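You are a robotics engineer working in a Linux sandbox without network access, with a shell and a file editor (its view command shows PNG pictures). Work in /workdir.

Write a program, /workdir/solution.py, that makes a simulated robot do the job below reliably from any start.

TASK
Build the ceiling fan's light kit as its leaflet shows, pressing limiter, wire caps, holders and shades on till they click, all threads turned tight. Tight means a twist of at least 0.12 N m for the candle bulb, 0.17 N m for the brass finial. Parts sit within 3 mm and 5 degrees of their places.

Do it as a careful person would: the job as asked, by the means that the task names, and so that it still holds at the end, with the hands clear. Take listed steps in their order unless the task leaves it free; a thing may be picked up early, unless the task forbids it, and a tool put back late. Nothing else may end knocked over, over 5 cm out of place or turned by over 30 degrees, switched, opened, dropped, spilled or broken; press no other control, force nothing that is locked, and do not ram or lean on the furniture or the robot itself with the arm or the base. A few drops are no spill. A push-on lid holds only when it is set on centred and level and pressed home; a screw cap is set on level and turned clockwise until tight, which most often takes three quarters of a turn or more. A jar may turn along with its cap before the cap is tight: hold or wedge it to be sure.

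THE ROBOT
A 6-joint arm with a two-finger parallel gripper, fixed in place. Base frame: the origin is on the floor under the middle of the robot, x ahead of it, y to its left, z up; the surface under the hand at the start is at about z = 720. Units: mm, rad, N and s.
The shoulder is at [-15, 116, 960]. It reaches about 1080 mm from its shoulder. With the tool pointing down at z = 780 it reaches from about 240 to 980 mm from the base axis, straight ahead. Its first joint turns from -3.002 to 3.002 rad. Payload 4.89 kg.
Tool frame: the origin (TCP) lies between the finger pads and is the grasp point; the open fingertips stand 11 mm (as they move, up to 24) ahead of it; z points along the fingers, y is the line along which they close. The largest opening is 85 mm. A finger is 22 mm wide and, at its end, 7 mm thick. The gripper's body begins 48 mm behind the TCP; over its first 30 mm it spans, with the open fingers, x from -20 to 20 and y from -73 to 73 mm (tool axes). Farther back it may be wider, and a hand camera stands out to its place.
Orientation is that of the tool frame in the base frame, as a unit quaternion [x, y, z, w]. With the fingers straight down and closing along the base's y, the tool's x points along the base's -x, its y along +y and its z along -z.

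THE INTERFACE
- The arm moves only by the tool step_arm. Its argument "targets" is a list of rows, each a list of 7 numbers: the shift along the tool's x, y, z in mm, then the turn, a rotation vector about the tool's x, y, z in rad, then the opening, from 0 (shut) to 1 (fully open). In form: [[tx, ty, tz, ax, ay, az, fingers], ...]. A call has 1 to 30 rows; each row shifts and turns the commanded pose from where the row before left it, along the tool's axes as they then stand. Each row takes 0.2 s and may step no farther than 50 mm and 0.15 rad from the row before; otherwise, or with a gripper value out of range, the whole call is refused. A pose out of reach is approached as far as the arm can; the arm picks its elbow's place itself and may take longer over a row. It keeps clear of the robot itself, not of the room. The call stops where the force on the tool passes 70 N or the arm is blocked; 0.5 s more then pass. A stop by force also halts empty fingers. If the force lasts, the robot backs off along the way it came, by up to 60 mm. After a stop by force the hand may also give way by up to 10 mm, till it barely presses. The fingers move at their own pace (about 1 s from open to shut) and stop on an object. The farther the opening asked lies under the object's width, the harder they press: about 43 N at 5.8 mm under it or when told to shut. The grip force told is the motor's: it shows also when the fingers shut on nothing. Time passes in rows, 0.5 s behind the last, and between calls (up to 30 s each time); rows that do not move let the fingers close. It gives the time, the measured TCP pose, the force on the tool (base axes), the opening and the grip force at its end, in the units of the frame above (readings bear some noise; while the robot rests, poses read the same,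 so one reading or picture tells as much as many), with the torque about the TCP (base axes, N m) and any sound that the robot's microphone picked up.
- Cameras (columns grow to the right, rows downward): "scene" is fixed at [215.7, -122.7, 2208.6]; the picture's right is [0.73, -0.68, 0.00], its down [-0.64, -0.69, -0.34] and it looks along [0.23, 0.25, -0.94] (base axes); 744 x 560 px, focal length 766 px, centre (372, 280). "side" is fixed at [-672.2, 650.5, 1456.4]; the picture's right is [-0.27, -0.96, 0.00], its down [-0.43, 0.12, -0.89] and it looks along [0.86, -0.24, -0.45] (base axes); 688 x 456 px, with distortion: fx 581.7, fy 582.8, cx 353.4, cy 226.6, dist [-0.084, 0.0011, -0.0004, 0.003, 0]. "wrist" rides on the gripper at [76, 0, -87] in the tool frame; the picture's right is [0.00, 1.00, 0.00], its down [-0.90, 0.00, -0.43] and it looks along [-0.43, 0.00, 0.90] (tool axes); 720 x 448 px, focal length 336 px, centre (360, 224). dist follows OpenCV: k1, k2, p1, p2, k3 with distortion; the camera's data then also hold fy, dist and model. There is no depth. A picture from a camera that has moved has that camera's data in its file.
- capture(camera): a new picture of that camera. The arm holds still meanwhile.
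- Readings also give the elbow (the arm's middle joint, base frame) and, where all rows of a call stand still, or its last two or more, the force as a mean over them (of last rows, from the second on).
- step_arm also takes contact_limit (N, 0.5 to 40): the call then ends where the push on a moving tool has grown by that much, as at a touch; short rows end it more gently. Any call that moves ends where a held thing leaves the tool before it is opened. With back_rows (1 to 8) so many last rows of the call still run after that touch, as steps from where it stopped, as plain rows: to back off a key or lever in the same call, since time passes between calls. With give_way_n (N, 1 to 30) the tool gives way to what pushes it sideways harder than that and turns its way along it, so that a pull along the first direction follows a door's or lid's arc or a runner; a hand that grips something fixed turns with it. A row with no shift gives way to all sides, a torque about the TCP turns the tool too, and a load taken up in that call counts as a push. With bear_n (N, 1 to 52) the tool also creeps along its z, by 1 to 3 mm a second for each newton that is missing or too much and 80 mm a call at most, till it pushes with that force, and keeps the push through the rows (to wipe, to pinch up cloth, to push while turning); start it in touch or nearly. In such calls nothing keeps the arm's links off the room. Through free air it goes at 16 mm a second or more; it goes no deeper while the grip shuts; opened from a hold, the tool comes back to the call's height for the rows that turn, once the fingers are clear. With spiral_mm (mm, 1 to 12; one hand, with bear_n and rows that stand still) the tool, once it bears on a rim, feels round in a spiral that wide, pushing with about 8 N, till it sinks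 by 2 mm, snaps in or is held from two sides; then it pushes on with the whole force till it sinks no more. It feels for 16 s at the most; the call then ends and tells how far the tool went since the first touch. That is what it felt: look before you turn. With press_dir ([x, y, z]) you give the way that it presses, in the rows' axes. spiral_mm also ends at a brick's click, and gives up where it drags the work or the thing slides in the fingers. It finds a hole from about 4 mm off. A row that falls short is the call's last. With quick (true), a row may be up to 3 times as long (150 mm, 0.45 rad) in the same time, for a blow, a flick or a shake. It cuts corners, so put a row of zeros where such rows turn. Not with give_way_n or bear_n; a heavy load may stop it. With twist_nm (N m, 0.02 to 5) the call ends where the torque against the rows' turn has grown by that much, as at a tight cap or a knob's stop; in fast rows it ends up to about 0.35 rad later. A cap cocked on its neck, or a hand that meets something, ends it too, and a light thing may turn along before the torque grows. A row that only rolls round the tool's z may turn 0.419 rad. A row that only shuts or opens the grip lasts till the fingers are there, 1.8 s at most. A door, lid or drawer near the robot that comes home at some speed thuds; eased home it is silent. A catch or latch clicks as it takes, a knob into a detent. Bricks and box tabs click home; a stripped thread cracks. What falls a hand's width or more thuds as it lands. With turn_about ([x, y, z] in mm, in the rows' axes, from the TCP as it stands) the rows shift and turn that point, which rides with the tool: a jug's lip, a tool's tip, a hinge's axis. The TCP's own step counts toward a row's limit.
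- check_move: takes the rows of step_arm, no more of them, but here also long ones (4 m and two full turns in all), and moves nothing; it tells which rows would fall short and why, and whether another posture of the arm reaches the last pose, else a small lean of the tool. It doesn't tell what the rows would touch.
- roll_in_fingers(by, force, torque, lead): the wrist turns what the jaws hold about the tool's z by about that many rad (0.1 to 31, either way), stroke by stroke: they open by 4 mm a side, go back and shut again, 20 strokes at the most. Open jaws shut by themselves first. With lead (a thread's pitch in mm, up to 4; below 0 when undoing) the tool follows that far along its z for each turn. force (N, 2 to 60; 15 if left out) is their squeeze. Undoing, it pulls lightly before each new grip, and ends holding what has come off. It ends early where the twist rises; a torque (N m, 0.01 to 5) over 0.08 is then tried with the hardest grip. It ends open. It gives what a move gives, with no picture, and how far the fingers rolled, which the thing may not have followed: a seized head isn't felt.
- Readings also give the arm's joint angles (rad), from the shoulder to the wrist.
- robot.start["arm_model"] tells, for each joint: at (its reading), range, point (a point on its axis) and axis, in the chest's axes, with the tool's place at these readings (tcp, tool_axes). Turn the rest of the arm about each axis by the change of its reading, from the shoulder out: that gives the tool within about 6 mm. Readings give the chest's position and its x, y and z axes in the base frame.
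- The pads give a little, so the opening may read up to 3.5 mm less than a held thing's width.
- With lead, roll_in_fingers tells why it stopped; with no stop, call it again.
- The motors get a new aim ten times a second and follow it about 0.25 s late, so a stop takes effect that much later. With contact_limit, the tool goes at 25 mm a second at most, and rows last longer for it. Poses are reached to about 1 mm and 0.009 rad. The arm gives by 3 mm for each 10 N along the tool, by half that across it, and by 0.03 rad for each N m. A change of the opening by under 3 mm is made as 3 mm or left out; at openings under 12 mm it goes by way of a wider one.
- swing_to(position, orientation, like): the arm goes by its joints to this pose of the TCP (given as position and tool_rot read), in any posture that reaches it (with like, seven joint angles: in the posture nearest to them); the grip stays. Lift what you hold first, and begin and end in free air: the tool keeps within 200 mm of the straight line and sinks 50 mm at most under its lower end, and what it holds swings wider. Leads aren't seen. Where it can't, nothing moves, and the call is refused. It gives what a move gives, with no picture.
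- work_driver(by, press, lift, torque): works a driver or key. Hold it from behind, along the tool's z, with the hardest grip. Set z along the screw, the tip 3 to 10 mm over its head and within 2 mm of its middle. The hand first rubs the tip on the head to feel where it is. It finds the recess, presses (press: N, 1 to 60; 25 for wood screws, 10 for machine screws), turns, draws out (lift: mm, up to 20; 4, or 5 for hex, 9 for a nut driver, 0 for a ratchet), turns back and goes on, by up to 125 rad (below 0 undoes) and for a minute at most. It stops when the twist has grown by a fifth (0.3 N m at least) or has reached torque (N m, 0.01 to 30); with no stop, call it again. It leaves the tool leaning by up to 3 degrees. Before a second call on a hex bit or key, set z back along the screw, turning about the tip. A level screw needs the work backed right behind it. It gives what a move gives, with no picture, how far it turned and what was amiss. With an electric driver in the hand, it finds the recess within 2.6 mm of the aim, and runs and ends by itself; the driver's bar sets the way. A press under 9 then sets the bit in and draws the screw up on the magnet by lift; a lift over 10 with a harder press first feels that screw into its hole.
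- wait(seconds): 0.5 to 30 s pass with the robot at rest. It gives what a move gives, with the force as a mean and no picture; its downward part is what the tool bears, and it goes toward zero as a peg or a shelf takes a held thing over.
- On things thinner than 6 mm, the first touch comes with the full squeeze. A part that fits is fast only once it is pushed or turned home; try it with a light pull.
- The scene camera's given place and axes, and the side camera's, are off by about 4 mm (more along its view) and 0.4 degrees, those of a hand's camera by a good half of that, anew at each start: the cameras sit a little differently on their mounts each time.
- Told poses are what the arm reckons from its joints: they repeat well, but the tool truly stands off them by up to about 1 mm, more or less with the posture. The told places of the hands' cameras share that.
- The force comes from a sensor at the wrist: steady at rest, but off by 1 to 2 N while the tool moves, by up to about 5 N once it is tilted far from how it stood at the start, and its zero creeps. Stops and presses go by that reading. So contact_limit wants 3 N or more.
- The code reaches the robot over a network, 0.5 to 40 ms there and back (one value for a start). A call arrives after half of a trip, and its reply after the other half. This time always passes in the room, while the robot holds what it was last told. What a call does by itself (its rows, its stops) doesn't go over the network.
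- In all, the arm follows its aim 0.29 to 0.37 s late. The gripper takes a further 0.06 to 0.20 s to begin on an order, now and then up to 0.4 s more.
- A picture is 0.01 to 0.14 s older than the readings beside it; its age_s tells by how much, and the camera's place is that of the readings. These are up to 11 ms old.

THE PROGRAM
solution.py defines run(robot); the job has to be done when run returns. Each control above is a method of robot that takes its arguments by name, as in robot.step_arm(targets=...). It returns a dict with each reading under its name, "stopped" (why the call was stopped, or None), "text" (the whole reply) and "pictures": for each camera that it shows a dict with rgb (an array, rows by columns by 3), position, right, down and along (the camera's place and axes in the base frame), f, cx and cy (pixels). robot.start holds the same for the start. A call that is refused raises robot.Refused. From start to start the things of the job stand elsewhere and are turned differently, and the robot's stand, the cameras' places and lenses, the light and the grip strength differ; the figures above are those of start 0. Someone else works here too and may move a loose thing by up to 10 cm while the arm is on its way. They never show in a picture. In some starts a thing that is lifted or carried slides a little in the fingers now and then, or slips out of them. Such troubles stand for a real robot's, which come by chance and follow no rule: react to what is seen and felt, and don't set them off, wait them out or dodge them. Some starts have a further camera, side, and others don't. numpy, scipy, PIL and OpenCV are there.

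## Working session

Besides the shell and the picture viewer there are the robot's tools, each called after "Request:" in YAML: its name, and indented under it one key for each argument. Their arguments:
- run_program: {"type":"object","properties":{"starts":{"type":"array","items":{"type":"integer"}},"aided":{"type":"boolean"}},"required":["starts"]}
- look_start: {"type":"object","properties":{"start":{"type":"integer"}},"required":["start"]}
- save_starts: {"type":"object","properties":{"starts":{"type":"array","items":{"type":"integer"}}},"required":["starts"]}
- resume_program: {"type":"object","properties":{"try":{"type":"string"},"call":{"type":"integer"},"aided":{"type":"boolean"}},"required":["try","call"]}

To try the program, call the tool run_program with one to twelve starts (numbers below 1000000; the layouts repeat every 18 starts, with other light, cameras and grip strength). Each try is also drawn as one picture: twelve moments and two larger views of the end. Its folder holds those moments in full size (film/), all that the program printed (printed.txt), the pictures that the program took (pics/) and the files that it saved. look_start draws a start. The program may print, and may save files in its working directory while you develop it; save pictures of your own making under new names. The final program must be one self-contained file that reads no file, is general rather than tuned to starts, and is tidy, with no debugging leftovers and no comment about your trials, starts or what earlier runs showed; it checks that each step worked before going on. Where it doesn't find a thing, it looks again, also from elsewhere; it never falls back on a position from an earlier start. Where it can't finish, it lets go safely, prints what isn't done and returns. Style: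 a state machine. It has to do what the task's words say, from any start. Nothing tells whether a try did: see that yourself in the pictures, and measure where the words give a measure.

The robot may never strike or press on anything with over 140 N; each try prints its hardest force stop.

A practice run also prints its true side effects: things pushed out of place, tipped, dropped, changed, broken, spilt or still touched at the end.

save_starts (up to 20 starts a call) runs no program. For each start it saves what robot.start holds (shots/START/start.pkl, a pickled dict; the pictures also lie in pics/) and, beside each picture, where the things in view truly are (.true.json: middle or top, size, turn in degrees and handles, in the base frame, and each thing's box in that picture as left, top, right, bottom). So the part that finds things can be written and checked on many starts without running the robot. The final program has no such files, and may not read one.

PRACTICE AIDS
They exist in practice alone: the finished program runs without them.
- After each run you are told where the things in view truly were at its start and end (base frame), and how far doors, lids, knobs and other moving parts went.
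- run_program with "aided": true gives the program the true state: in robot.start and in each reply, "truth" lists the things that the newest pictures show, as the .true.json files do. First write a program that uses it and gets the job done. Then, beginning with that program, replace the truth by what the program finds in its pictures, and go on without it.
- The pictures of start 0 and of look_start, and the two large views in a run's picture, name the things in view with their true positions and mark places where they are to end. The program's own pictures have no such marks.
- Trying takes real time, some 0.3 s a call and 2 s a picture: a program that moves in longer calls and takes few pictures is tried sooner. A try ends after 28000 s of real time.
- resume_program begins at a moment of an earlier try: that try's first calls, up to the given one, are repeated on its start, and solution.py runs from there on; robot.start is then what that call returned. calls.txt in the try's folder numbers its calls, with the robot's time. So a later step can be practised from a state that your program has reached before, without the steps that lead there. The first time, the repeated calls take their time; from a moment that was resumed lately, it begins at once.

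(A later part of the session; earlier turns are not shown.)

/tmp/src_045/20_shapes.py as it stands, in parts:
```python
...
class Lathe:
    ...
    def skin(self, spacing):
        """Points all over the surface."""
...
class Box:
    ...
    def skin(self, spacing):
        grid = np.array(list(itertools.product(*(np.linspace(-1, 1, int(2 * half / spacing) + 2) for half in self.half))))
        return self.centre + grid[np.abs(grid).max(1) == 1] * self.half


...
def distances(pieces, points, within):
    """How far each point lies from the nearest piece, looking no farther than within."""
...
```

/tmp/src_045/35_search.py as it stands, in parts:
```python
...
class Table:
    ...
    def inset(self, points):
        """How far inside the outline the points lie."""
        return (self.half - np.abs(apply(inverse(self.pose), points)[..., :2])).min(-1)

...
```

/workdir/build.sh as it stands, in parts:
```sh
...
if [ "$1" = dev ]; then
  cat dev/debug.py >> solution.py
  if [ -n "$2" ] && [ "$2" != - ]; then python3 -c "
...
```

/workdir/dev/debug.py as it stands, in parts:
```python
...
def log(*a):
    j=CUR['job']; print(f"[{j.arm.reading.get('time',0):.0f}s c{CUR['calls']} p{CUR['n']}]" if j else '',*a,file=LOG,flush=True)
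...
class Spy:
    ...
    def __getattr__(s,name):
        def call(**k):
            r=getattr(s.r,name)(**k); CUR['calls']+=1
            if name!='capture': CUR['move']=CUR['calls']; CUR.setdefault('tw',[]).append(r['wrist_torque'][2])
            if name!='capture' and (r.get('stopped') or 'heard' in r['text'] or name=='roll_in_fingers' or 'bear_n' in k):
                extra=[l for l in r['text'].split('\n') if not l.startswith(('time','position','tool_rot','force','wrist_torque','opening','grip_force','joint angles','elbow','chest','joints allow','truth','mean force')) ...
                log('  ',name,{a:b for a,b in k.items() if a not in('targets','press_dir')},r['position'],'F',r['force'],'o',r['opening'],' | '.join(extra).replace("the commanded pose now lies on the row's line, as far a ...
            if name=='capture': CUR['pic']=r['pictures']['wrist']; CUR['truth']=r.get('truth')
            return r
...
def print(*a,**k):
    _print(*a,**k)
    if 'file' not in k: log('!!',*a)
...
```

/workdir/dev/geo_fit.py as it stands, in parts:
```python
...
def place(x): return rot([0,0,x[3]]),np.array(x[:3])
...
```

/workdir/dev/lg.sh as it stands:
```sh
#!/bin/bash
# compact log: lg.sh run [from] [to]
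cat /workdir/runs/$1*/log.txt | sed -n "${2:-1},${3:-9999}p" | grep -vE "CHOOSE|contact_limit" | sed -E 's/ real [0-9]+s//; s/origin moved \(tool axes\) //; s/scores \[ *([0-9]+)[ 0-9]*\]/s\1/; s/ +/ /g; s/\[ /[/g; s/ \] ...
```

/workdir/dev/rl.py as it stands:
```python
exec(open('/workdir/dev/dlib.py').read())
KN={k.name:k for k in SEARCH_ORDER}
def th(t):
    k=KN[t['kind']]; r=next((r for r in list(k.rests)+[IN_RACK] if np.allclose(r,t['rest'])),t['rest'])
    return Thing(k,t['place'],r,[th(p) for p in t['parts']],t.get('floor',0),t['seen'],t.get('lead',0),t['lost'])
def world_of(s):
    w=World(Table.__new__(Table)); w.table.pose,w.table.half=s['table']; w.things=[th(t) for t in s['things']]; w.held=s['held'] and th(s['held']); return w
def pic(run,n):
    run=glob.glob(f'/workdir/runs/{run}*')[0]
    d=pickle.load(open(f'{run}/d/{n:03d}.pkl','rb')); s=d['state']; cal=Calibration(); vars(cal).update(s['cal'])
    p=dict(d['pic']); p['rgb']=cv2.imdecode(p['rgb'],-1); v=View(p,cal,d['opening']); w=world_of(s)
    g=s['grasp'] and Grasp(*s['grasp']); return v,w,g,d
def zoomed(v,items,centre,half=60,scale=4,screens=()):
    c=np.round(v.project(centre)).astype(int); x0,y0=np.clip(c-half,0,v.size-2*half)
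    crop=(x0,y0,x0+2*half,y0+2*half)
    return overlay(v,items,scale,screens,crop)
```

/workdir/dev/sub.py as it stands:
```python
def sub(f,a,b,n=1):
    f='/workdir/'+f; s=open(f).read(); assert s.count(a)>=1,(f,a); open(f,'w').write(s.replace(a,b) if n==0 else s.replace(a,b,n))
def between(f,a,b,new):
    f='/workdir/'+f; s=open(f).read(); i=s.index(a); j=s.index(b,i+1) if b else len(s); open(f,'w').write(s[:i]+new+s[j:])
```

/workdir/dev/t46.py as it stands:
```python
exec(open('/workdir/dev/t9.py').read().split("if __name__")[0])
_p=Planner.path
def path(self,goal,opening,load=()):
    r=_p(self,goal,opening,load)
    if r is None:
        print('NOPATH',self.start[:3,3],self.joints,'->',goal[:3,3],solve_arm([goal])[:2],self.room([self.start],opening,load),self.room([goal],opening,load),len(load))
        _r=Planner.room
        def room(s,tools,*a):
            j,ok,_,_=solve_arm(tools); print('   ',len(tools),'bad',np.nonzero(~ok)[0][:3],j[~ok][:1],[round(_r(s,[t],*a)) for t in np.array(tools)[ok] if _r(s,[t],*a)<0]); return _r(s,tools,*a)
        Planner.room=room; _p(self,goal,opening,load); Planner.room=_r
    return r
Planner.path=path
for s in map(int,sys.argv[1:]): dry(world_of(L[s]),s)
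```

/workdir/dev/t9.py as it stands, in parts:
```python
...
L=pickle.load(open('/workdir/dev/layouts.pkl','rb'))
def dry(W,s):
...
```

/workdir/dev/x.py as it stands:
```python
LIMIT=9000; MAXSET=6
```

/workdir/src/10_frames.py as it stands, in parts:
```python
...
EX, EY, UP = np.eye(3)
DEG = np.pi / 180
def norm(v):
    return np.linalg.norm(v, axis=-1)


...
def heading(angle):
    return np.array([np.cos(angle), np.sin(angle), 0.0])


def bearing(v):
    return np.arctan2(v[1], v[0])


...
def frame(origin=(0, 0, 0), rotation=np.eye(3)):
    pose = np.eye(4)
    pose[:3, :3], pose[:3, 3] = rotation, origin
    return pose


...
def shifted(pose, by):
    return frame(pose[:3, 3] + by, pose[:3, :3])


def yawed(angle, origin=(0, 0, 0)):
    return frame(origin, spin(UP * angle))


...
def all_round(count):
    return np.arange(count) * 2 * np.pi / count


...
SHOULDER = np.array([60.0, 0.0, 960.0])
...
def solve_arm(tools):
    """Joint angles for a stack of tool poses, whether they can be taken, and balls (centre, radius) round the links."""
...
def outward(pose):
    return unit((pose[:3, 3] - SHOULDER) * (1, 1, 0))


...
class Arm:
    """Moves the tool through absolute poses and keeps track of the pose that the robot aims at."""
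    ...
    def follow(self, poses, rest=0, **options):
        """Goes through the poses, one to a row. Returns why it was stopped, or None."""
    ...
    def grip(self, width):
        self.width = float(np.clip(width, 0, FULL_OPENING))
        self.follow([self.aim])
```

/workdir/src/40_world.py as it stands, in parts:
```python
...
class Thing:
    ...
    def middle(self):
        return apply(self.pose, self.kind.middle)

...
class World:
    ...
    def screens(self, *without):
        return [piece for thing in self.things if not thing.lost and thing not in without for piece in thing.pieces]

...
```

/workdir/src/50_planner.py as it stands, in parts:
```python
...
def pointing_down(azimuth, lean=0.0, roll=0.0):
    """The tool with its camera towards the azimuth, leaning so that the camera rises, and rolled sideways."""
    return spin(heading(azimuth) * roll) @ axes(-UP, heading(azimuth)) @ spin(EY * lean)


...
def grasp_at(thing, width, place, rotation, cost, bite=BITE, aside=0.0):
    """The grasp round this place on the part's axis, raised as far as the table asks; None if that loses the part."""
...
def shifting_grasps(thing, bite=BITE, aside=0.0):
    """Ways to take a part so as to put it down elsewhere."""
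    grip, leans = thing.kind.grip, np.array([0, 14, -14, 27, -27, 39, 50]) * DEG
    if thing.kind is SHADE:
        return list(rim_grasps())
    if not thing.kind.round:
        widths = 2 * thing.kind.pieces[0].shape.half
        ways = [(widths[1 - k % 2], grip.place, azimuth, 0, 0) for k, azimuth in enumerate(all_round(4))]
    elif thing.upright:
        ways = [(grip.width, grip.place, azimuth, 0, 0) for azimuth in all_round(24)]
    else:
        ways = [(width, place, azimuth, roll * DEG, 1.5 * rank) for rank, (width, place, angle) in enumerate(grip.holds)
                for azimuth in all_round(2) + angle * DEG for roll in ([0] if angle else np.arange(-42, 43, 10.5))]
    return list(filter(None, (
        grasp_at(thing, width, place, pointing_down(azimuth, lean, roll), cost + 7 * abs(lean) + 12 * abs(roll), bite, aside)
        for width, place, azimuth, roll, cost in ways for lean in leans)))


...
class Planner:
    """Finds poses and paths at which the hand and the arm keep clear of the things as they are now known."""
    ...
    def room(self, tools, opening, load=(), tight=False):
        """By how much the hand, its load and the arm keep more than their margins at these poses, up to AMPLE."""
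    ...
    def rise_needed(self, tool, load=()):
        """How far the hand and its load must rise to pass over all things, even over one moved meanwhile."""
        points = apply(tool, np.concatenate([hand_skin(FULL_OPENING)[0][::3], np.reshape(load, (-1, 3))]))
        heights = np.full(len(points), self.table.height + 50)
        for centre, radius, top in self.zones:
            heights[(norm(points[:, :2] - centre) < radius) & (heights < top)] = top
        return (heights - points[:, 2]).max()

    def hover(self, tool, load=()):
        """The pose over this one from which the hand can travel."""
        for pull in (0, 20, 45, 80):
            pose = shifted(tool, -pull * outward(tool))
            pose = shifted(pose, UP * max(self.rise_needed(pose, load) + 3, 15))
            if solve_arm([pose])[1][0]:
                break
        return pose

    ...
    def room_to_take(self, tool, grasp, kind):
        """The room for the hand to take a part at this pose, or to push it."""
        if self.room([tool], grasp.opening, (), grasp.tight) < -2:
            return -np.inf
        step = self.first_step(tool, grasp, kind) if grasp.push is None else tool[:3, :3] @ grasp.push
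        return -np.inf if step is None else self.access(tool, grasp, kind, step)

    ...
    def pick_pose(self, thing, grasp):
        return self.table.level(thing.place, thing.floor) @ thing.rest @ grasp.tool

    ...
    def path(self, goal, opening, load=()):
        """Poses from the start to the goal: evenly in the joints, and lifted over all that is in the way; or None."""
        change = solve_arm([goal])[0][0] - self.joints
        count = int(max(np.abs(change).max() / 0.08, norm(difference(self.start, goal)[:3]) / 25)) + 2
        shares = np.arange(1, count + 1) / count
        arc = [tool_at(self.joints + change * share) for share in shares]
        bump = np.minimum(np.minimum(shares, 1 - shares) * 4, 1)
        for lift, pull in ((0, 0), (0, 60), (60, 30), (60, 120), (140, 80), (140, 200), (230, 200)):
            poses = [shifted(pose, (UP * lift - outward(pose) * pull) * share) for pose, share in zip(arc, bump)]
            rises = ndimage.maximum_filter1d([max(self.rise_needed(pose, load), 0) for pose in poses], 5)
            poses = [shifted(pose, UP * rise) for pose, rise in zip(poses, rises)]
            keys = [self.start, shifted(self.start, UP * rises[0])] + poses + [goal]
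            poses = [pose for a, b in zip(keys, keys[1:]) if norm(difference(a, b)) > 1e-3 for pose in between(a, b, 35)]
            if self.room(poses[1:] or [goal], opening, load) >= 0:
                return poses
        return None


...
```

```bash
cd /workdir; python3 - <<'E'
exec(open('/workdir/dev/sub.py').read())
P='src/50_planner.py'
between(P,'''            rises = ndimage.maximum_filter1d''','''            poses = [pose for a, b in zip(keys''','''            rises = ndimage.maximum_filter1d([max(self.rise_needed(pose, load), 0) for pose in poses], 5)
            poses = [shifted(pose, (UP - outward(pose) * bool(pull) / 2) * rise)
                     for pose, rise in zip([self.start] + poses, [rises[0], *rises])]
            keys = [self.start] + poses + [goal]
''')
E
cat > dev/t47.py <<'E'
# dry runs on jittered layouts
exec(open('/workdir/dev/t46.py').read().split("for s in map")[0])
for seed in range(*map(int,sys.argv[1:3])):
    rng=np.random.default_rng(seed); s=rng.choice(sorted(L)); w=world_of(L[s])
    for t in w.things:
        if t.kind.grip and t.rest is not IN_RACK:
            old=t.place; R=max(norm(t.middle[:2]-SHOULDER[:2]),1020)
            for _ in range(30):
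                t.place=shifted(old@yawed(rng.normal()*0.5),heading(rng.uniform(0,7))*rng.uniform(0,40)); pts=skin(t.pieces,4)
                if distances(w.screens(t),pts,80).min()>14 and w.table.inset(pts).min()>10 and norm(t.middle[:2]-SHOULDER[:2])<R: break
            else: t.place=old
    dry(w,f'{seed}/{s}')
E
export OMP_NUM_THREADS=1 OPENBLAS_NUM_THREADS=1; python3 dev/t46.py 14; timeout 540 python3 dev/t47.py 0 55 > /tmp/a.txt 2>&1 & timeout 540 python3 dev/t47.py 55 110 > /tmp/b.txt 2>&1; wait; cat /tmp/a.txt /tmp/b.txt | grep -c "^[0-9]*/"; cat /tmp/a.txt /tmp/b.txt | grep -E "NOPATH|SETBACK|LOOP|a-|bad|Error" | cut -c1-220
```

```text
14 11 h-iter h-nial h-lder h-bulb h-bulb h-bulb
90
0/30 16 h- cap h- cap h-over a-hade h-nial h-lder h-bulb h-bulb h-bulb
NOPATH [629.32 125.75 892.53] [-0.01  0.35  1.83  2.18  1.57 -0.01] -> [323.   199.51 848.58] (array([[ 0.28, -0.18,  2.69,  2.75,  1.63,  0.25]]), array([ True])) 5.999999999999999 5.999999999999999 0
    15 bad [13] [[ 0.28 -0.3   2.65  2.59  1.63  0.25]] []
    17 bad [11 12 13] [[ 0.1  -0.25  2.52  2.43  1.6   0.09]] []
    13 bad [ 8  9 10] [[ 0.17 -0.26  2.43  2.34  1.61  0.15]] []
    17 bad [7 8 9] [[-0.   -0.25  2.34  2.17  1.59 -0.01]] []
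    20 bad [ 8  9 10] [[ 0.05 -0.29  2.16  1.97  1.59  0.04]] []
    23 bad [6 7 8] [[-0.06 -0.28  2.2   1.97  1.58 -0.07]] []
    27 bad [6 7 8] [[-0.06 -0.32  2.05  1.77  1.58 -0.07]] []
10/28 15 h-iter NOPATH h- cap h-nial h-lder h-lder h-bulb h-bulb
24/12 11 h- cap h- cap h-over a-hade h-lder h-bulb h-bulb h-bulb
26/30 14 h- cap a-hade h- cap h-over h-nial h-lder h-bulb
56/12 17 h- cap a-hade h-nial h-lder h-bulb h-bulb
NOPATH [547.69 280.69 912.66] [0.28 0.28 1.86 2.15 1.57 0.07] -> [276.23 242.3  847.72] (array([[ 0.48, -0.19,  2.7 ,  2.75,  1.64,  0.29]]), array([ True])) 5.999999999999999 5.999999999999999 0
    13 bad [10 11] [[ 0.46 -0.25  2.6   2.56  1.64  0.28]] []
    15 bad [10 11 12] [[ 0.34 -0.3   2.58  2.45  1.61  0.15]] []
    12 bad [7 8 9] [[ 0.39 -0.27  2.42  2.31  1.62  0.2 ]] []
    15 bad [5 6 7] [[ 0.25 -0.28  2.32  2.11  1.59  0.05]] []
    18 bad [6 7 8] [[ 0.3  -0.3   2.13  1.92  1.59  0.1 ]] []
    21 bad [5 6 7] [[ 0.21 -0.3   2.19  1.93  1.58  0.01]] []
    25 bad [4 5 6] [[ 0.23 -0.25  2.05  1.83  1.58  0.03]] []
65/5 12 h- cap h- cap  cap(6,1) NOPATH h-nial h-lder
69/1 10 h-iter a-bulb h-nial h-lder bulb(6,1)
74/6 11 h-iter h- cap h- cap a-hade h-bulb
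88/16 13 h- cap a-hade h- cap h-nial h-bulb h-bulb
89/30 14 a-hade h- cap h-over h-nial h-lder h-bulb h-bulb
```

```bash
cd /workdir; python3 - <<'E'
exec(open('/workdir/dev/sub.py').read())
P='src/50_planner.py'
sub(P,'bool(pull) / 2','np.sign(pull) / 2')
sub(P,'((0, 0), (0, 60), (60, 30), (60, 120), (140, 80), (140, 200), (230, 200))','((0, 0), (0, 60), (0, -60), (60, 30), (60, 120), (60, -120), (140, 80), (140, 200), (230, 200))')
sub(P,'for pull in (0, 20, 45, 80):','for pull in (0, 20, -20, 45, -45, 80):')
E
export OMP_NUM_THREADS=1 OPENBLAS_NUM_THREADS=1; python3 dev/t47.py 10 11; python3 dev/t47.py 65 66;  timeout 520 python3 dev/t47.py 110 165 > /tmp/a.txt 2>&1 & timeout 520 python3 dev/t47.py 165 220 > /tmp/b.txt 2>&1; wait; cat /tmp/a.txt /tmp/b.txt | grep -c "^[0-9]*/"; cat /tmp/a.txt /tmp/b.txt | grep -E "NOPATH|SETBACK|LOOP|bad|Error" | cut -c1-220
```

```text
10/28 13 h-iter h- cap h-nial h-lder h-lder h-bulb h-bulb
65/5 8 h- cap h- cap  cap(6,1) h-nial
86
198/13 11 SETBACK limiter plan no limiter can be taken h- cap h- cap h-bulb h-bulb h-bulb
```

```bash
cd /workdir
cat > dev/t48.py <<'E'
src=open('/workdir/dev/t47.py').read().replace("dry(w,f'{seed}/{s}')","pass"); sys_argv=None
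import sys; sys.argv=['x','198','199']; exec(src)
t=w.all(LIMITER)[0]; print(t.middle,norm(t.middle[:2]-SHOULDER[:2]),(bearing(t.place[:3,0])-bearing(t.middle-SHOULDER))/DEG)
P=Planner(w,frame((400,350,1050),pointing_down(np.pi)),t)
for k,az in enumerate(all_round(4)):
    for lean in (39,50,55,60):
        g=grasp_at(t,[23.6,17.7][k%2],15,pointing_down(az,lean*DEG),0)
        tool=P.pick_pose(t,g); j,ok,_,_=solve_arm([tool])
        if j[0][2]>0: print(k,lean,j[0],ok,P.room([tool],g.opening),P.room_to_take(tool,g,LIMITER))
E
python3 dev/t48.py
```

```text
[1082.   -123.89  731.48] 1029.4858712802466 73.27757811498071
3 39 [-0.22  1.43  0.51  2.61  1.69 -2.99] [False] -inf -inf
3 50 [-0.21  1.43  0.63  2.92  1.72 -3.01] [False] -inf -inf
3 55 [-0.21  1.46  0.64  3.05  1.74 -3.02] [False] -inf -inf
3 60 [-0.21  1.49  0.64  3.16  1.75 -3.04] [False] -inf -inf
```

```bash
cd /workdir; python3 - <<'E'
exec(open('/workdir/dev/sub.py').read())
sub('src/50_planner.py','''        ways = [(widths[1 - k % 2], grip.place, azimuth, 0, 0) for k, azimuth in enumerate(all_round(4))]
''','''        ways = [(widths[1 - k % 2], grip.place, azimuth + skew * DEG, 0, abs(skew))
                for k, azimuth in enumerate(all_round(4)) for skew in (0, 12, -12)]
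''')
sub('dev/debug.py','''            r=getattr(s.r,name)(**k); CUR['calls']+=1
''','''            r=getattr(s.r,name)(**k); CUR['calls']+=1
            if name=='check_move':
                if r.get('would fall short'): log('   SHORT',r['would fall short'][-200:])
                return r
''')
sub('dev/debug.py',"(r.get('stopped') or 'heard' in r['text']","(r.get('stopped') or 'heard' in r['text'] or 'out of reach' in r['text'] or 'leant' in r['text']")
E
python3 dev/t47.py 198 199; ./build.sh dev - dev/x.py
```

```text
198/13 12 h-iter h- cap h- cap h-bulb h-bulb h-bulb
2263 solution.py
```

Request:
run_program:
  starts: [28,31,35,34,36,37,38,43]

```text
start 28: the program ran to its end; ended at 1843 s after 892 calls; force stops 0; side effects: none; picture: runs/048_start28/film.png
truly, at the start (base frame, mm): fan light fitter middle [603.0, 123.0, 791.0], turned -131.0 degrees; hub cover middle [938.0, 25.0, 747.0], turned -48.0 degrees; shade holder middle [646.0, -52.0, 730.0], turned -131.0 degrees; candle bulb middle [922.0, -169.0, 738.0], turned -91.0 degrees; glass shade middle [242.0, 492.0, 768.0], turned -133.0 degrees; shade holder middle [704.0, -121.0, 730.0], turned -38.0 degrees; candle bulb middle [819.0, 175.0, 738.0], turned -171.0 degrees; glass shade middle [576.0, 391.0, 768.0], turned -142.0 degrees; shade holder middle [1000.0, -280.0, 730.0], turned -54.0 degrees; candle bulb middle [852.0, -279.0, 738.0], turned 44.0 degrees; glass shade middle [439.0, 221.0, 768.0], turned -50.0 degrees; shade holder middle [782.0, 72.0, 730.0], turned -90.0 degrees; candle bulb middle [776.0, -202.0, 738.0], turned -90.0 degrees; glass shade middle [318.0, 359.0, 768.0], turned -21.0 degrees; wire cap middle [334.0, 198.0, 727.0], turned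 -4.0 degrees; wire cap middle [665.0, 303.0, 727.0], turned 86.0 degrees
truly, at the end (base frame, mm): fan light fitter middle [602.0, 134.0, 791.0], turned -136.0 degrees; hub cover middle [602.0, 135.0, 821.0], turned -46.0 degrees; shade holder middle [714.0, 132.0, 796.0], turned 166.0 degrees; candle bulb middle [600.0, 22.0, 848.0], turned -91.0 degrees; glass shade middle [490.0, 136.0, 838.0], turned 117.0 degrees; shade holder middle [600.0, 22.0, 796.0], turned 134.0 degrees; candle bulb middle [604.0, 246.0, 848.0], turned 90.0 degrees; glass shade middle [604.0, 246.0, 838.0], turned -100.0 degrees; shade holder middle [490.0, 136.0, 796.0], turned -60.0 degrees; candle bulb middle [490.0, 136.0, 848.0], turned -85.0 degrees; glass shade middle [714.0, 132.0, 838.0], turned -132.0 degrees; shade holder middle [604.0, 246.0, 796.0], turned -68.0 degrees; candle bulb middle [714.0, 132.0, 848.0], turned 24.0 degrees; glass shade middle [600.0, 22.0, 838.0], turned 122.0 degrees; wire cap middle [604.0, 162.0, 807.0], turned 28.0 degrees; wire cap middle [630.0, 134.0, 807.0], turned -62.0 degrees
wire cap: the part slipped out of the fingers
The light kit is built.

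start 31: the program ran to its end; ended at 1799 s after 889 calls; force stops 0; side effects: none; picture: runs/048_start31/film.png
truly, at the start (base frame, mm): fan light fitter middle [670.0, 200.0, 791.0], turned 124.0 degrees; hub cover middle [925.0, 14.0, 747.0], turned -44.0 degrees; shade holder middle [699.0, -36.0, 730.0], turned -55.0 degrees; candle bulb middle [886.0, 102.0, 736.0], turned 47.0 degrees; glass shade middle [486.0, 527.0, 768.0], turned -129.0 degrees; shade holder middle [744.0, -113.0, 730.0], turned -120.0 degrees; candle bulb middle [769.0, 14.0, 771.0], turned -88.0 degrees; glass shade middle [568.0, 409.0, 768.0], turned -33.0 degrees; shade holder middle [820.0, -170.0, 730.0], turned -175.0 degrees; candle bulb middle [1095.0, 78.0, 738.0], turned 113.0 degrees; glass shade middle [427.0, 237.0, 768.0], turned -48.0 degrees; shade holder middle [940.0, -239.0, 730.0], turned -77.0 degrees; candle bulb middle [972.0, 112.0, 738.0], turned -93.0 degrees; glass shade middle [305.0, 481.0, 768.0], turned -169.0 degrees; wire cap middle [828.0, 242.0, 727.0], turned -138.0 degrees; wire cap middle [446.0, 368.0, 727.0], turned -111.0 degrees
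truly, at the end (base frame, mm): fan light fitter middle [672.0, 201.0, 791.0], turned 124.0 degrees; hub cover middle [672.0, 200.0, 821.0], turned -24.0 degrees; shade holder middle [782.0, 179.0, 796.0], turned 107.0 degrees; candle bulb middle [650.0, 91.0, 848.0], turned -83.0 degrees; glass shade middle [650.0, 91.0, 838.0], turned 135.0 degrees; shade holder middle [694.0, 311.0, 796.0], turned 38.0 degrees; candle bulb middle [782.0, 179.0, 848.0], turned 95.0 degrees; glass shade middle [782.0, 179.0, 838.0], turned 138.0 degrees; shade holder middle [650.0, 91.0, 796.0], turned 17.0 degrees; candle bulb middle [562.0, 223.0, 848.0], turned -162.0 degrees; glass shade middle [694.0, 311.0, 838.0], turned -58.0 degrees; shade holder middle [562.0, 223.0, 796.0], turned -113.0 degrees; candle bulb middle [694.0, 311.0, 848.0], turned 91.0 degrees; glass shade middle [562.0, 223.0, 838.0], turned 52.0 degrees; wire cap middle [699.0, 195.0, 807.0], turned -46.0 degrees; wire cap middle [667.0, 174.0, 807.0], turned -95.0 degrees
The light kit is built.

start 35: the program ran to its end; ended at 1913 s after 952 calls; force stops 0; side effects: none; picture: runs/048_start35/film.png
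truly, at the start (base frame, mm): fan light fitter middle [665.0, 241.0, 791.0], turned -45.0 degrees; hub cover middle [1021.0, 161.0, 747.0], turned 158.0 degrees; shade holder middle [689.0, 57.0, 730.0], turned 52.0 degrees; candle bulb middle [858.0, 122.0, 738.0], turned 55.0 degrees; glass shade middle [536.0, 571.0, 768.0], turned 22.0 degrees; shade holder middle [752.0, -20.0, 730.0], turned -24.0 degrees; candle bulb middle [949.0, 64.0, 738.0], turned 135.0 degrees; glass shade middle [653.0, 475.0, 768.0], turned 36.0 degrees; shade holder middle [874.0, 251.0, 730.0], turned 67.0 degrees; candle bulb middle [1015.0, -86.0, 738.0], turned -153.0 degrees; glass shade middle [465.0, 325.0, 768.0], turned -55.0 degrees; shade holder middle [1114.0, -25.0, 730.0], turned -34.0 degrees; candle bulb middle [860.0, -114.0, 738.0], turned -138.0 degrees; glass shade middle [303.0, 577.0, 768.0], turned 68.0 degrees; wire cap middle [553.0, 403.0, 727.0], turned -37.0 degrees; wire cap middle [745.0, 356.0, 727.0], turned 165.0 degrees
truly, at the end (base frame, mm): fan light fitter middle [664.0, 241.0, 791.0], turned -48.0 degrees; hub cover middle [663.0, 241.0, 821.0], turned 160.0 degrees; shade holder middle [776.0, 236.0, 796.0], turned 17.0 degrees; candle bulb middle [776.0, 236.0, 848.0], turned -56.0 degrees; glass shade middle [659.0, 129.0, 838.0], turned 167.0 degrees; shade holder middle [659.0, 129.0, 796.0], turned 179.0 degrees; candle bulb middle [669.0, 353.0, 848.0], turned -175.0 degrees; glass shade middle [669.0, 353.0, 838.0], turned 50.0 degrees; shade holder middle [669.0, 353.0, 796.0], turned 93.0 degrees; candle bulb middle [552.0, 246.0, 848.0], turned -154.0 degrees; glass shade middle [776.0, 236.0, 838.0], turned 132.0 degrees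; shade holder middle [552.0, 246.0, 796.0], turned 88.0 degrees; candle bulb middle [659.0, 129.0, 848.0], turned -116.0 degrees; glass shade middle [552.0, 246.0, 838.0], turned -45.0 degrees; wire cap middle [636.0, 243.0, 807.0], turned -176.0 degrees; wire cap middle [664.0, 268.0, 807.0], turned 43.0 degrees
The light kit is built.

start 34: the program ran to its end; ended at 1827 s after 894 calls; force stops 0; side effects: none; picture: runs/048_start34/film.png
truly, at the start (base frame, mm): fan light fitter middle [559.0, 346.0, 791.0], turned -45.0 degrees; hub cover middle [872.0, 321.0, 747.0], turned -66.0 degrees; shade holder middle [575.0, 155.0, 730.0], turned -37.0 degrees; candle bulb middle [895.0, -118.0, 738.0], turned 10.0 degrees; glass shade middle [282.0, 699.0, 768.0], turned 11.0 degrees; shade holder middle [630.0, 77.0, 730.0], turned 1.0 degrees; candle bulb middle [822.0, 106.0, 736.0], turned 31.0 degrees; glass shade middle [412.0, 597.0, 768.0], turned 143.0 degrees; shade holder middle [718.0, 38.0, 730.0], turned -41.0 degrees; candle bulb middle [695.0, 462.0, 738.0], turned 43.0 degrees; glass shade middle [346.0, 404.0, 768.0], turned 123.0 degrees; shade holder middle [940.0, 33.0, 730.0], turned -136.0 degrees; candle bulb middle [963.0, 211.0, 738.0], turned -166.0 degrees; glass shade middle [183.0, 547.0, 768.0], turned -22.0 degrees; wire cap middle [488.0, 479.0, 727.0], turned 137.0 degrees; wire cap middle [440.0, 470.0, 727.0], turned 35.0 degrees
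truly, at the end (base frame, mm): fan light fitter middle [559.0, 347.0, 791.0], turned -48.0 degrees; hub cover middle [558.0, 347.0, 821.0], turned -54.0 degrees; shade holder middle [670.0, 340.0, 796.0], turned 149.0 degrees; candle bulb middle [447.0, 353.0, 848.0], turned 175.0 degrees; glass shade middle [447.0, 353.0, 838.0], turned -85.0 degrees; shade holder middle [565.0, 458.0, 796.0], turned 41.0 degrees; candle bulb middle [552.0, 235.0, 848.0], turned -50.0 degrees; glass shade middle [565.0, 458.0, 838.0], turned 155.0 degrees; shade holder middle [552.0, 235.0, 796.0], turned -32.0 degrees; candle bulb middle [565.0, 458.0, 848.0], turned 73.0 degrees; glass shade middle [670.0, 340.0, 838.0], turned -51.0 degrees; shade holder middle [447.0, 353.0, 796.0], turned 145.0 degrees; candle bulb middle [670.0, 340.0, 848.0], turned -53.0 degrees; glass shade middle [552.0, 235.0, 838.0], turned 106.0 degrees; wire cap middle [560.0, 374.0, 807.0], turned 79.0 degrees; wire cap middle [531.0, 349.0, 807.0], turned -180.0 degrees
The light kit is built.

start 36: the program ran to its end; ended at 2050 s after 1054 calls; force stops 0; side effects: none; picture: runs/048_start36/film.png
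truly, at the start (base frame, mm): fan light fitter middle [511.0, 313.0, 791.0], turned -48.0 degrees; hub cover middle [853.0, 213.0, 747.0], turned 170.0 degrees; shade holder middle [558.0, 105.0, 730.0], turned -49.0 degrees; candle bulb middle [645.0, 464.0, 738.0], turned 163.0 degrees; glass shade middle [304.0, 694.0, 768.0], turned -138.0 degrees; shade holder middle [609.0, -7.0, 730.0], turned -41.0 degrees; candle bulb middle [649.0, 213.0, 738.0], turned 171.0 degrees; glass shade middle [414.0, 591.0, 768.0], turned 175.0 degrees; shade holder middle [858.0, -130.0, 730.0], turned -92.0 degrees; candle bulb middle [759.0, 275.0, 738.0], turned 9.0 degrees; glass shade middle [330.0, 449.0, 768.0], turned -42.0 degrees; shade holder middle [888.0, 43.0, 730.0], turned 15.0 degrees; candle bulb middle [684.0, 16.0, 738.0], turned 127.0 degrees; glass shade middle [216.0, 565.0, 768.0], turned 152.0 degrees; wire cap middle [409.0, 211.0, 727.0], turned 26.0 degrees; wire cap middle [441.0, 190.0, 727.0], turned 64.0 degrees
truly, at the end (base frame, mm): fan light fitter middle [515.0, 314.0, 791.0], turned -52.0 degrees; hub cover middle [516.0, 314.0, 821.0], turned -172.0 degrees; shade holder middle [626.0, 300.0, 796.0], turned 33.0 degrees; candle bulb middle [626.0, 300.0, 848.0], turned -59.0 degrees; glass shade middle [404.0, 328.0, 838.0], turned 142.0 degrees; shade holder middle [530.0, 425.0, 796.0], turned 7.0 degrees; candle bulb middle [404.0, 328.0, 848.0], turned -141.0 degrees; glass shade middle [530.0, 425.0, 838.0], turned 175.0 degrees; shade holder middle [404.0, 328.0, 796.0], turned -159.0 degrees; candle bulb middle [530.0, 425.0, 848.0], turned -11.0 degrees; glass shade middle [626.0, 300.0, 838.0], turned 170.0 degrees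; shade holder middle [501.0, 203.0, 796.0], turned -9.0 degrees; candle bulb middle [501.0, 203.0, 848.0], turned -75.0 degrees; glass shade middle [501.0, 203.0, 838.0], turned -63.0 degrees; wire cap middle [488.0, 318.0, 807.0], turned -70.0 degrees; wire cap middle [518.0, 341.0, 807.0], turned 74.0 degrees
limiter: it does not go into its seat
limiter: it does not go into its seat
limiter: it does not go into its seat
wire cap: the part slipped out of the fingers
finial: the part slipped out of the fingers
The light kit is built.

start 37: the program ran to its end; ended at 615 s after 414 calls; force stops 0; side effects: lk wire cap1 on the floor; picture: runs/048_start37/film.png
truly, at the start (base frame, mm): fan light fitter middle [602.0, 127.0, 791.0], turned -43.0 degrees; hub cover middle [861.0, -58.0, 747.0], turned -45.0 degrees; shade holder middle [619.0, -102.0, 730.0], turned -61.0 degrees; candle bulb middle [775.0, -23.0, 736.0], turned -122.0 degrees; glass shade middle [410.0, 512.0, 768.0], turned 180.0 degrees; shade holder middle [943.0, -165.0, 730.0], turned 133.0 degrees; candle bulb middle [889.0, 43.0, 738.0], turned -145.0 degrees; glass shade middle [481.0, 314.0, 768.0], turned 47.0 degrees; shade holder middle [727.0, -203.0, 730.0], turned -20.0 degrees; candle bulb middle [822.0, 111.0, 738.0], turned 56.0 degrees; glass shade middle [371.0, 170.0, 768.0], turned -45.0 degrees; shade holder middle [986.0, -260.0, 730.0], turned 129.0 degrees; candle bulb middle [970.0, 79.0, 738.0], turned 140.0 degrees; glass shade middle [239.0, 334.0, 768.0], turned -149.0 degrees; wire cap middle [746.0, 73.0, 727.0], turned 3.0 degrees; wire cap middle [734.0, 181.0, 727.0], turned 34.0 degrees
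truly, at the end (base frame, mm): fan light fitter middle [602.0, 127.0, 791.0], turned -43.0 degrees; hub cover middle [861.0, -58.0, 747.0], turned -45.0 degrees; shade holder middle [619.0, -102.0, 730.0], turned -61.0 degrees; candle bulb middle [775.0, -23.0, 736.0], turned -122.0 degrees; glass shade middle [410.0, 512.0, 768.0], turned 180.0 degrees; shade holder middle [943.0, -165.0, 730.0], turned 133.0 degrees; candle bulb middle [889.0, 43.0, 738.0], turned -145.0 degrees; glass shade middle [481.0, 314.0, 768.0], turned 47.0 degrees; shade holder middle [727.0, -203.0, 730.0], turned -20.0 degrees; candle bulb middle [822.0, 111.0, 738.0], turned 56.0 degrees; glass shade middle [371.0, 170.0, 768.0], turned -45.0 degrees; shade holder middle [986.0, -260.0, 730.0], turned 129.0 degrees; candle bulb middle [970.0, 79.0, 738.0], turned 140.0 degrees; glass shade middle [239.0, 334.0, 768.0], turned -149.0 degrees; wire cap middle [601.0, 154.0, 807.0], turned 63.0 degrees; wire cap middle [350.0, -280.0, 7.0], turned 175.0 degrees
limiter: it does not sit at its place
wire cap: the part slipped out of the fingers
wire cap: it is not to be seen
wire cap: it is not to be seen
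dev stop

start 38: the program ran to its end; ended at 1807 s after 889 calls; force stops 0; side effects: none; picture: runs/048_start38/film.png
truly, at the start (base frame, mm): fan light fitter middle [549.0, 156.0, 791.0], turned -44.0 degrees; hub cover middle [828.0, -27.0, 747.0], turned -49.0 degrees; shade holder middle [787.0, 117.0, 730.0], turned 44.0 degrees; candle bulb middle [542.0, -47.0, 738.0], turned 152.0 degrees; glass shade middle [246.0, 549.0, 768.0], turned -161.0 degrees; shade holder middle [950.0, 32.0, 730.0], turned -12.0 degrees; candle bulb middle [739.0, 48.0, 738.0], turned -40.0 degrees; glass shade middle [431.0, 386.0, 768.0], turned 92.0 degrees; shade holder middle [713.0, -171.0, 730.0], turned -51.0 degrees; candle bulb middle [877.0, -167.0, 738.0], turned 94.0 degrees; glass shade middle [361.0, 226.0, 768.0], turned -55.0 degrees; shade holder middle [804.0, -261.0, 730.0], turned -158.0 degrees; candle bulb middle [617.0, -130.0, 738.0], turned -165.0 degrees; glass shade middle [225.0, 339.0, 768.0], turned -53.0 degrees; wire cap middle [439.0, 32.0, 727.0], turned -60.0 degrees; wire cap middle [412.0, 111.0, 727.0], turned 173.0 degrees
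truly, at the end (base frame, mm): fan light fitter middle [548.0, 161.0, 791.0], turned -47.0 degrees; hub cover middle [547.0, 161.0, 821.0], turned -36.0 degrees; shade holder middle [660.0, 156.0, 796.0], turned 177.0 degrees; candle bulb middle [436.0, 166.0, 848.0], turned -60.0 degrees; glass shade middle [436.0, 166.0, 838.0], turned 96.0 degrees; shade holder middle [543.0, 49.0, 796.0], turned 164.0 degrees; candle bulb middle [660.0, 156.0, 848.0], turned -53.0 degrees; glass shade middle [552.0, 273.0, 838.0], turned 100.0 degrees; shade holder middle [552.0, 273.0, 796.0], turned 119.0 degrees; candle bulb middle [543.0, 49.0, 848.0], turned -89.0 degrees; glass shade middle [660.0, 156.0, 838.0], turned -134.0 degrees; shade holder middle [436.0, 166.0, 796.0], turned 126.0 degrees; candle bulb middle [552.0, 273.0, 848.0], turned 67.0 degrees; glass shade middle [543.0, 49.0, 838.0], turned 75.0 degrees; wire cap middle [548.0, 189.0, 807.0], turned 59.0 degrees; wire cap middle [520.0, 163.0, 807.0], turned -123.0 degrees
The light kit is built.

start 43: the program ran to its end; ended at 1763 s after 833 calls; force stops 0; side effects: none; picture: runs/048_start43/film.png
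truly, at the start (base frame, mm): fan light fitter middle [507.0, 310.0, 791.0], turned -46.0 degrees; hub cover middle [792.0, 141.0, 747.0], turned -44.0 degrees; shade holder middle [545.0, 114.0, 730.0], turned 140.0 degrees; candle bulb middle [649.0, 437.0, 738.0], turned 44.0 degrees; glass shade middle [226.0, 633.0, 768.0], turned 72.0 degrees; shade holder middle [637.0, 28.0, 730.0], turned 75.0 degrees; candle bulb middle [725.0, 293.0, 738.0], turned 122.0 degrees; glass shade middle [398.0, 483.0, 768.0], turned 40.0 degrees; shade holder middle [865.0, 286.0, 730.0], turned 17.0 degrees; candle bulb middle [820.0, 44.0, 738.0], turned -131.0 degrees; glass shade middle [295.0, 391.0, 768.0], turned 41.0 degrees; shade holder middle [834.0, -55.0, 730.0], turned 55.0 degrees; candle bulb middle [927.0, 111.0, 738.0], turned 76.0 degrees; glass shade middle [165.0, 491.0, 768.0], turned -134.0 degrees; wire cap middle [668.0, 365.0, 727.0], turned 42.0 degrees; wire cap middle [495.0, 546.0, 727.0], turned 123.0 degrees
truly, at the end (base frame, mm): fan light fitter middle [508.0, 309.0, 791.0], turned -49.0 degrees; hub cover middle [508.0, 309.0, 821.0], turned -32.0 degrees; shade holder middle [620.0, 302.0, 796.0], turned 115.0 degrees; candle bulb middle [620.0, 302.0, 848.0], turned -53.0 degrees; glass shade middle [396.0, 316.0, 838.0], turned -17.0 degrees; shade holder middle [516.0, 421.0, 796.0], turned 129.0 degrees; candle bulb middle [516.0, 421.0, 848.0], turned 107.0 degrees; glass shade middle [620.0, 302.0, 838.0], turned -138.0 degrees; shade holder middle [501.0, 197.0, 796.0], turned -151.0 degrees; candle bulb middle [501.0, 197.0, 848.0], turned -75.0 degrees; glass shade middle [516.0, 421.0, 838.0], turned 31.0 degrees; shade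 holder middle [396.0, 316.0, 796.0], turned 7.0 degrees; candle bulb middle [396.0, 316.0, 848.0], turned -101.0 degrees; glass shade middle [501.0, 197.0, 838.0], turned -15.0 degrees; wire cap middle [509.0, 337.0, 807.0], turned 70.0 degrees; wire cap middle [481.0, 312.0, 807.0], turned 174.0 degrees
The light kit is built.
```

```bash
cd /workdir; grep -c SHORT runs/048*/log.txt | tr '\n' ' '; for s in 28 36 37; do echo == $s; W=200 dev/lg.sh 048_start$s | grep -B9 -A5 "slipped out" | grep -v "RECOVER\|FETCH"; done
```

```text
runs/048_start28/log.txt:0 runs/048_start31/log.txt:0 runs/048_start34/log.txt:0 runs/048_start35/log.txt:0 runs/048_start36/log.txt:0 runs/048_start37/log.txt:0 runs/048_start38/log.txt:0 runs/048_start43/log.txt:0 == 28
c133 p29 feel short -0.4 F [1.9, 0.5, -0.4]
c136 p29 CARRY wire cap
c139 p29 in hand: [0.2 0.1 0.1 -0.1 0.1 0] still 0.72 slid 0.53 60 
c139 p30 saw fitter [-0.6 -0.7 0.9 -0.3 0.1 0.1] score 0.56 n613 
c142 p30 INSERT wire cap
c143 p30 in hand: [0.1 0. 0. 0 0. 0.1] still 0.65 slid 0.53 60 
c143 p31 saw fitter [0.4 0.3 0.1 0.1 0.1 0.1] score 0.44 n995 
c146 p31 feel short 13.4 F [0.3, -0.3, 3.8]
c147 p31 {'bear_n': 11} [642.6, 106.9, 825.2] F [0.3, 1.0, 4.1] o 0.0 stopped in row 5: the held thing left the tool; the commanded pose is now the measured one
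c148 p31 !! wire cap: the part slipped out of the fingers
c150 p31 SEARCH wire cap
c154 p32 SNAP wire cap
c157 p33 saw fitter [0.4 0.1 -0.4 0 0.3 0.] score 0.58 n1001 
c157 p33 part off home [0.2 0.3 0.7] tilt 16.2 34 0.44 38 
== 36
c308 p44 PARK wire cap
c311 p44 in hand: [-0.3 -0.1 -0.1 0.1 0. 0.1] still 0.70 slid 0.69 71 
c315 p45 feel short 2.0 F [-0.4, 0.2, 0.7]
c318 p45 plan wire cap [57.5 645.8 727.6] seat w 14 lean 52
c321 p46 saw wire cap [-0.5 0.4 0. 0 0. -2.3] score 0.57 n39 
c325 p47 saw wire cap [0.5 0.7 0.3 0 0. 0.9] score 0.64 n59 
c328 p47 feel short 0.3 F [-1.0, 0.8, 0.5]
c331 p47 {} [70.7, 659.5, 860.3] F [0.0, 0.9, 0.8] o 0.0 heard: thud | stopped in row 8: the held thing left the tool; the commanded pose is now the measured one
c332 p47 !! wire cap: the part slipped out of the fingers
c332 p47 SEARCH wire cap
c335 p48 other wire cap moved [70.9 659.7 727.6] [100.9 666.8 727.6] score 0.64 n59
c335 p48 plan wire cap [100.9 666.8 727.6] handy w 14 lean 0
--
c427 p62 CHECK cover
c429 p63 saw fitter [-0.2 0.2 -0.3 0.2 0.1 0] score 0.60 n870 
c429 p63 part off home [0.2 0.2 0.3] tilt 0.2 1 0.69 285 
c429 p63 plan finial [750.7 163. 733.] seat w 24 lean 35
c432 p64 saw finial [-0.5 -0.6 -0.3 0 0. 0.4] score 0.63 n116 
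c435 p65 saw finial [0.1 0 -0.1 0. 0 -0.3] score 0.65 n128 
c438 p65 feel short -0.3 F [0.4, 0.4, 1.6]
c441 p65 {} [755.3, 165.6, 809.9] F [-0.7, 0.5, 0.3] o 0.0 stopped in row 5: the held thing left the tool; the commanded pose is now the measured one
c442 p65 !! finial: the part slipped out of the fingers
c444 p65 SEARCH finial
c447 p66 other finial moved [752.5 164. 732.7] [742.6 163.7 732.7] score 0.65 n128
c447 p66 plan finial [742.6 163.7 732.7] seat w 24 lean 35
== 37
c167 p43 plan wire cap [732.6 180.6 726.5] seat w 14 lean 36
c170 p44 saw wire cap [0.2 -0.4 0.3 0 0. 0.2] score 0.73 n28 
c174 p45 saw wire cap [1. 0.1 0.4 0. 0 0.7] score 0.71 n48 
c177 p45 feel short 0.2 F [0.0, 0.6, -1.4]
c180 p45 CARRY wire cap
c184 p45 {} [610.3, 172.9, 919.8] F [-0.8, 1.3, -3.0] o 0.0 heard: thud, thud | stopped in row 11: the held thing left the tool; the commanded pose is now the measured one
c185 p45 {} [610.3, 172.9, 919.8] F [-0.5, 1.3, -3.1] o 0.0 heard: thud
c185 p45 residual [0. 0.1 0.5 0. -0.2 0.] goal [610.3 173. 920.3] [0.32, 0.79, 1.15, 1.04, 2.22, 2.69] time: 277.6 | position: [610.3, 172.9, 919.8] | tool_rot: [0.737, 0.45, -0.432, 0.258] | force: [
c185 p45 !! wire cap: the part slipped out of the fingers
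c185 p45 SEARCH wire cap
c238 p59 other wire cap LOST [745.5 72.7 726.9] [745.5 72.7 726.9] score 0.90 n12
c238 p59 other wire cap moved [745.5 72.7 726.9] [744.7 72.3 726.8] score 0.90 n12
c265 p68 other leaflet moved [851.8 368.3 847.9] [847.9 373. 848.5] score 0.66 n238
```

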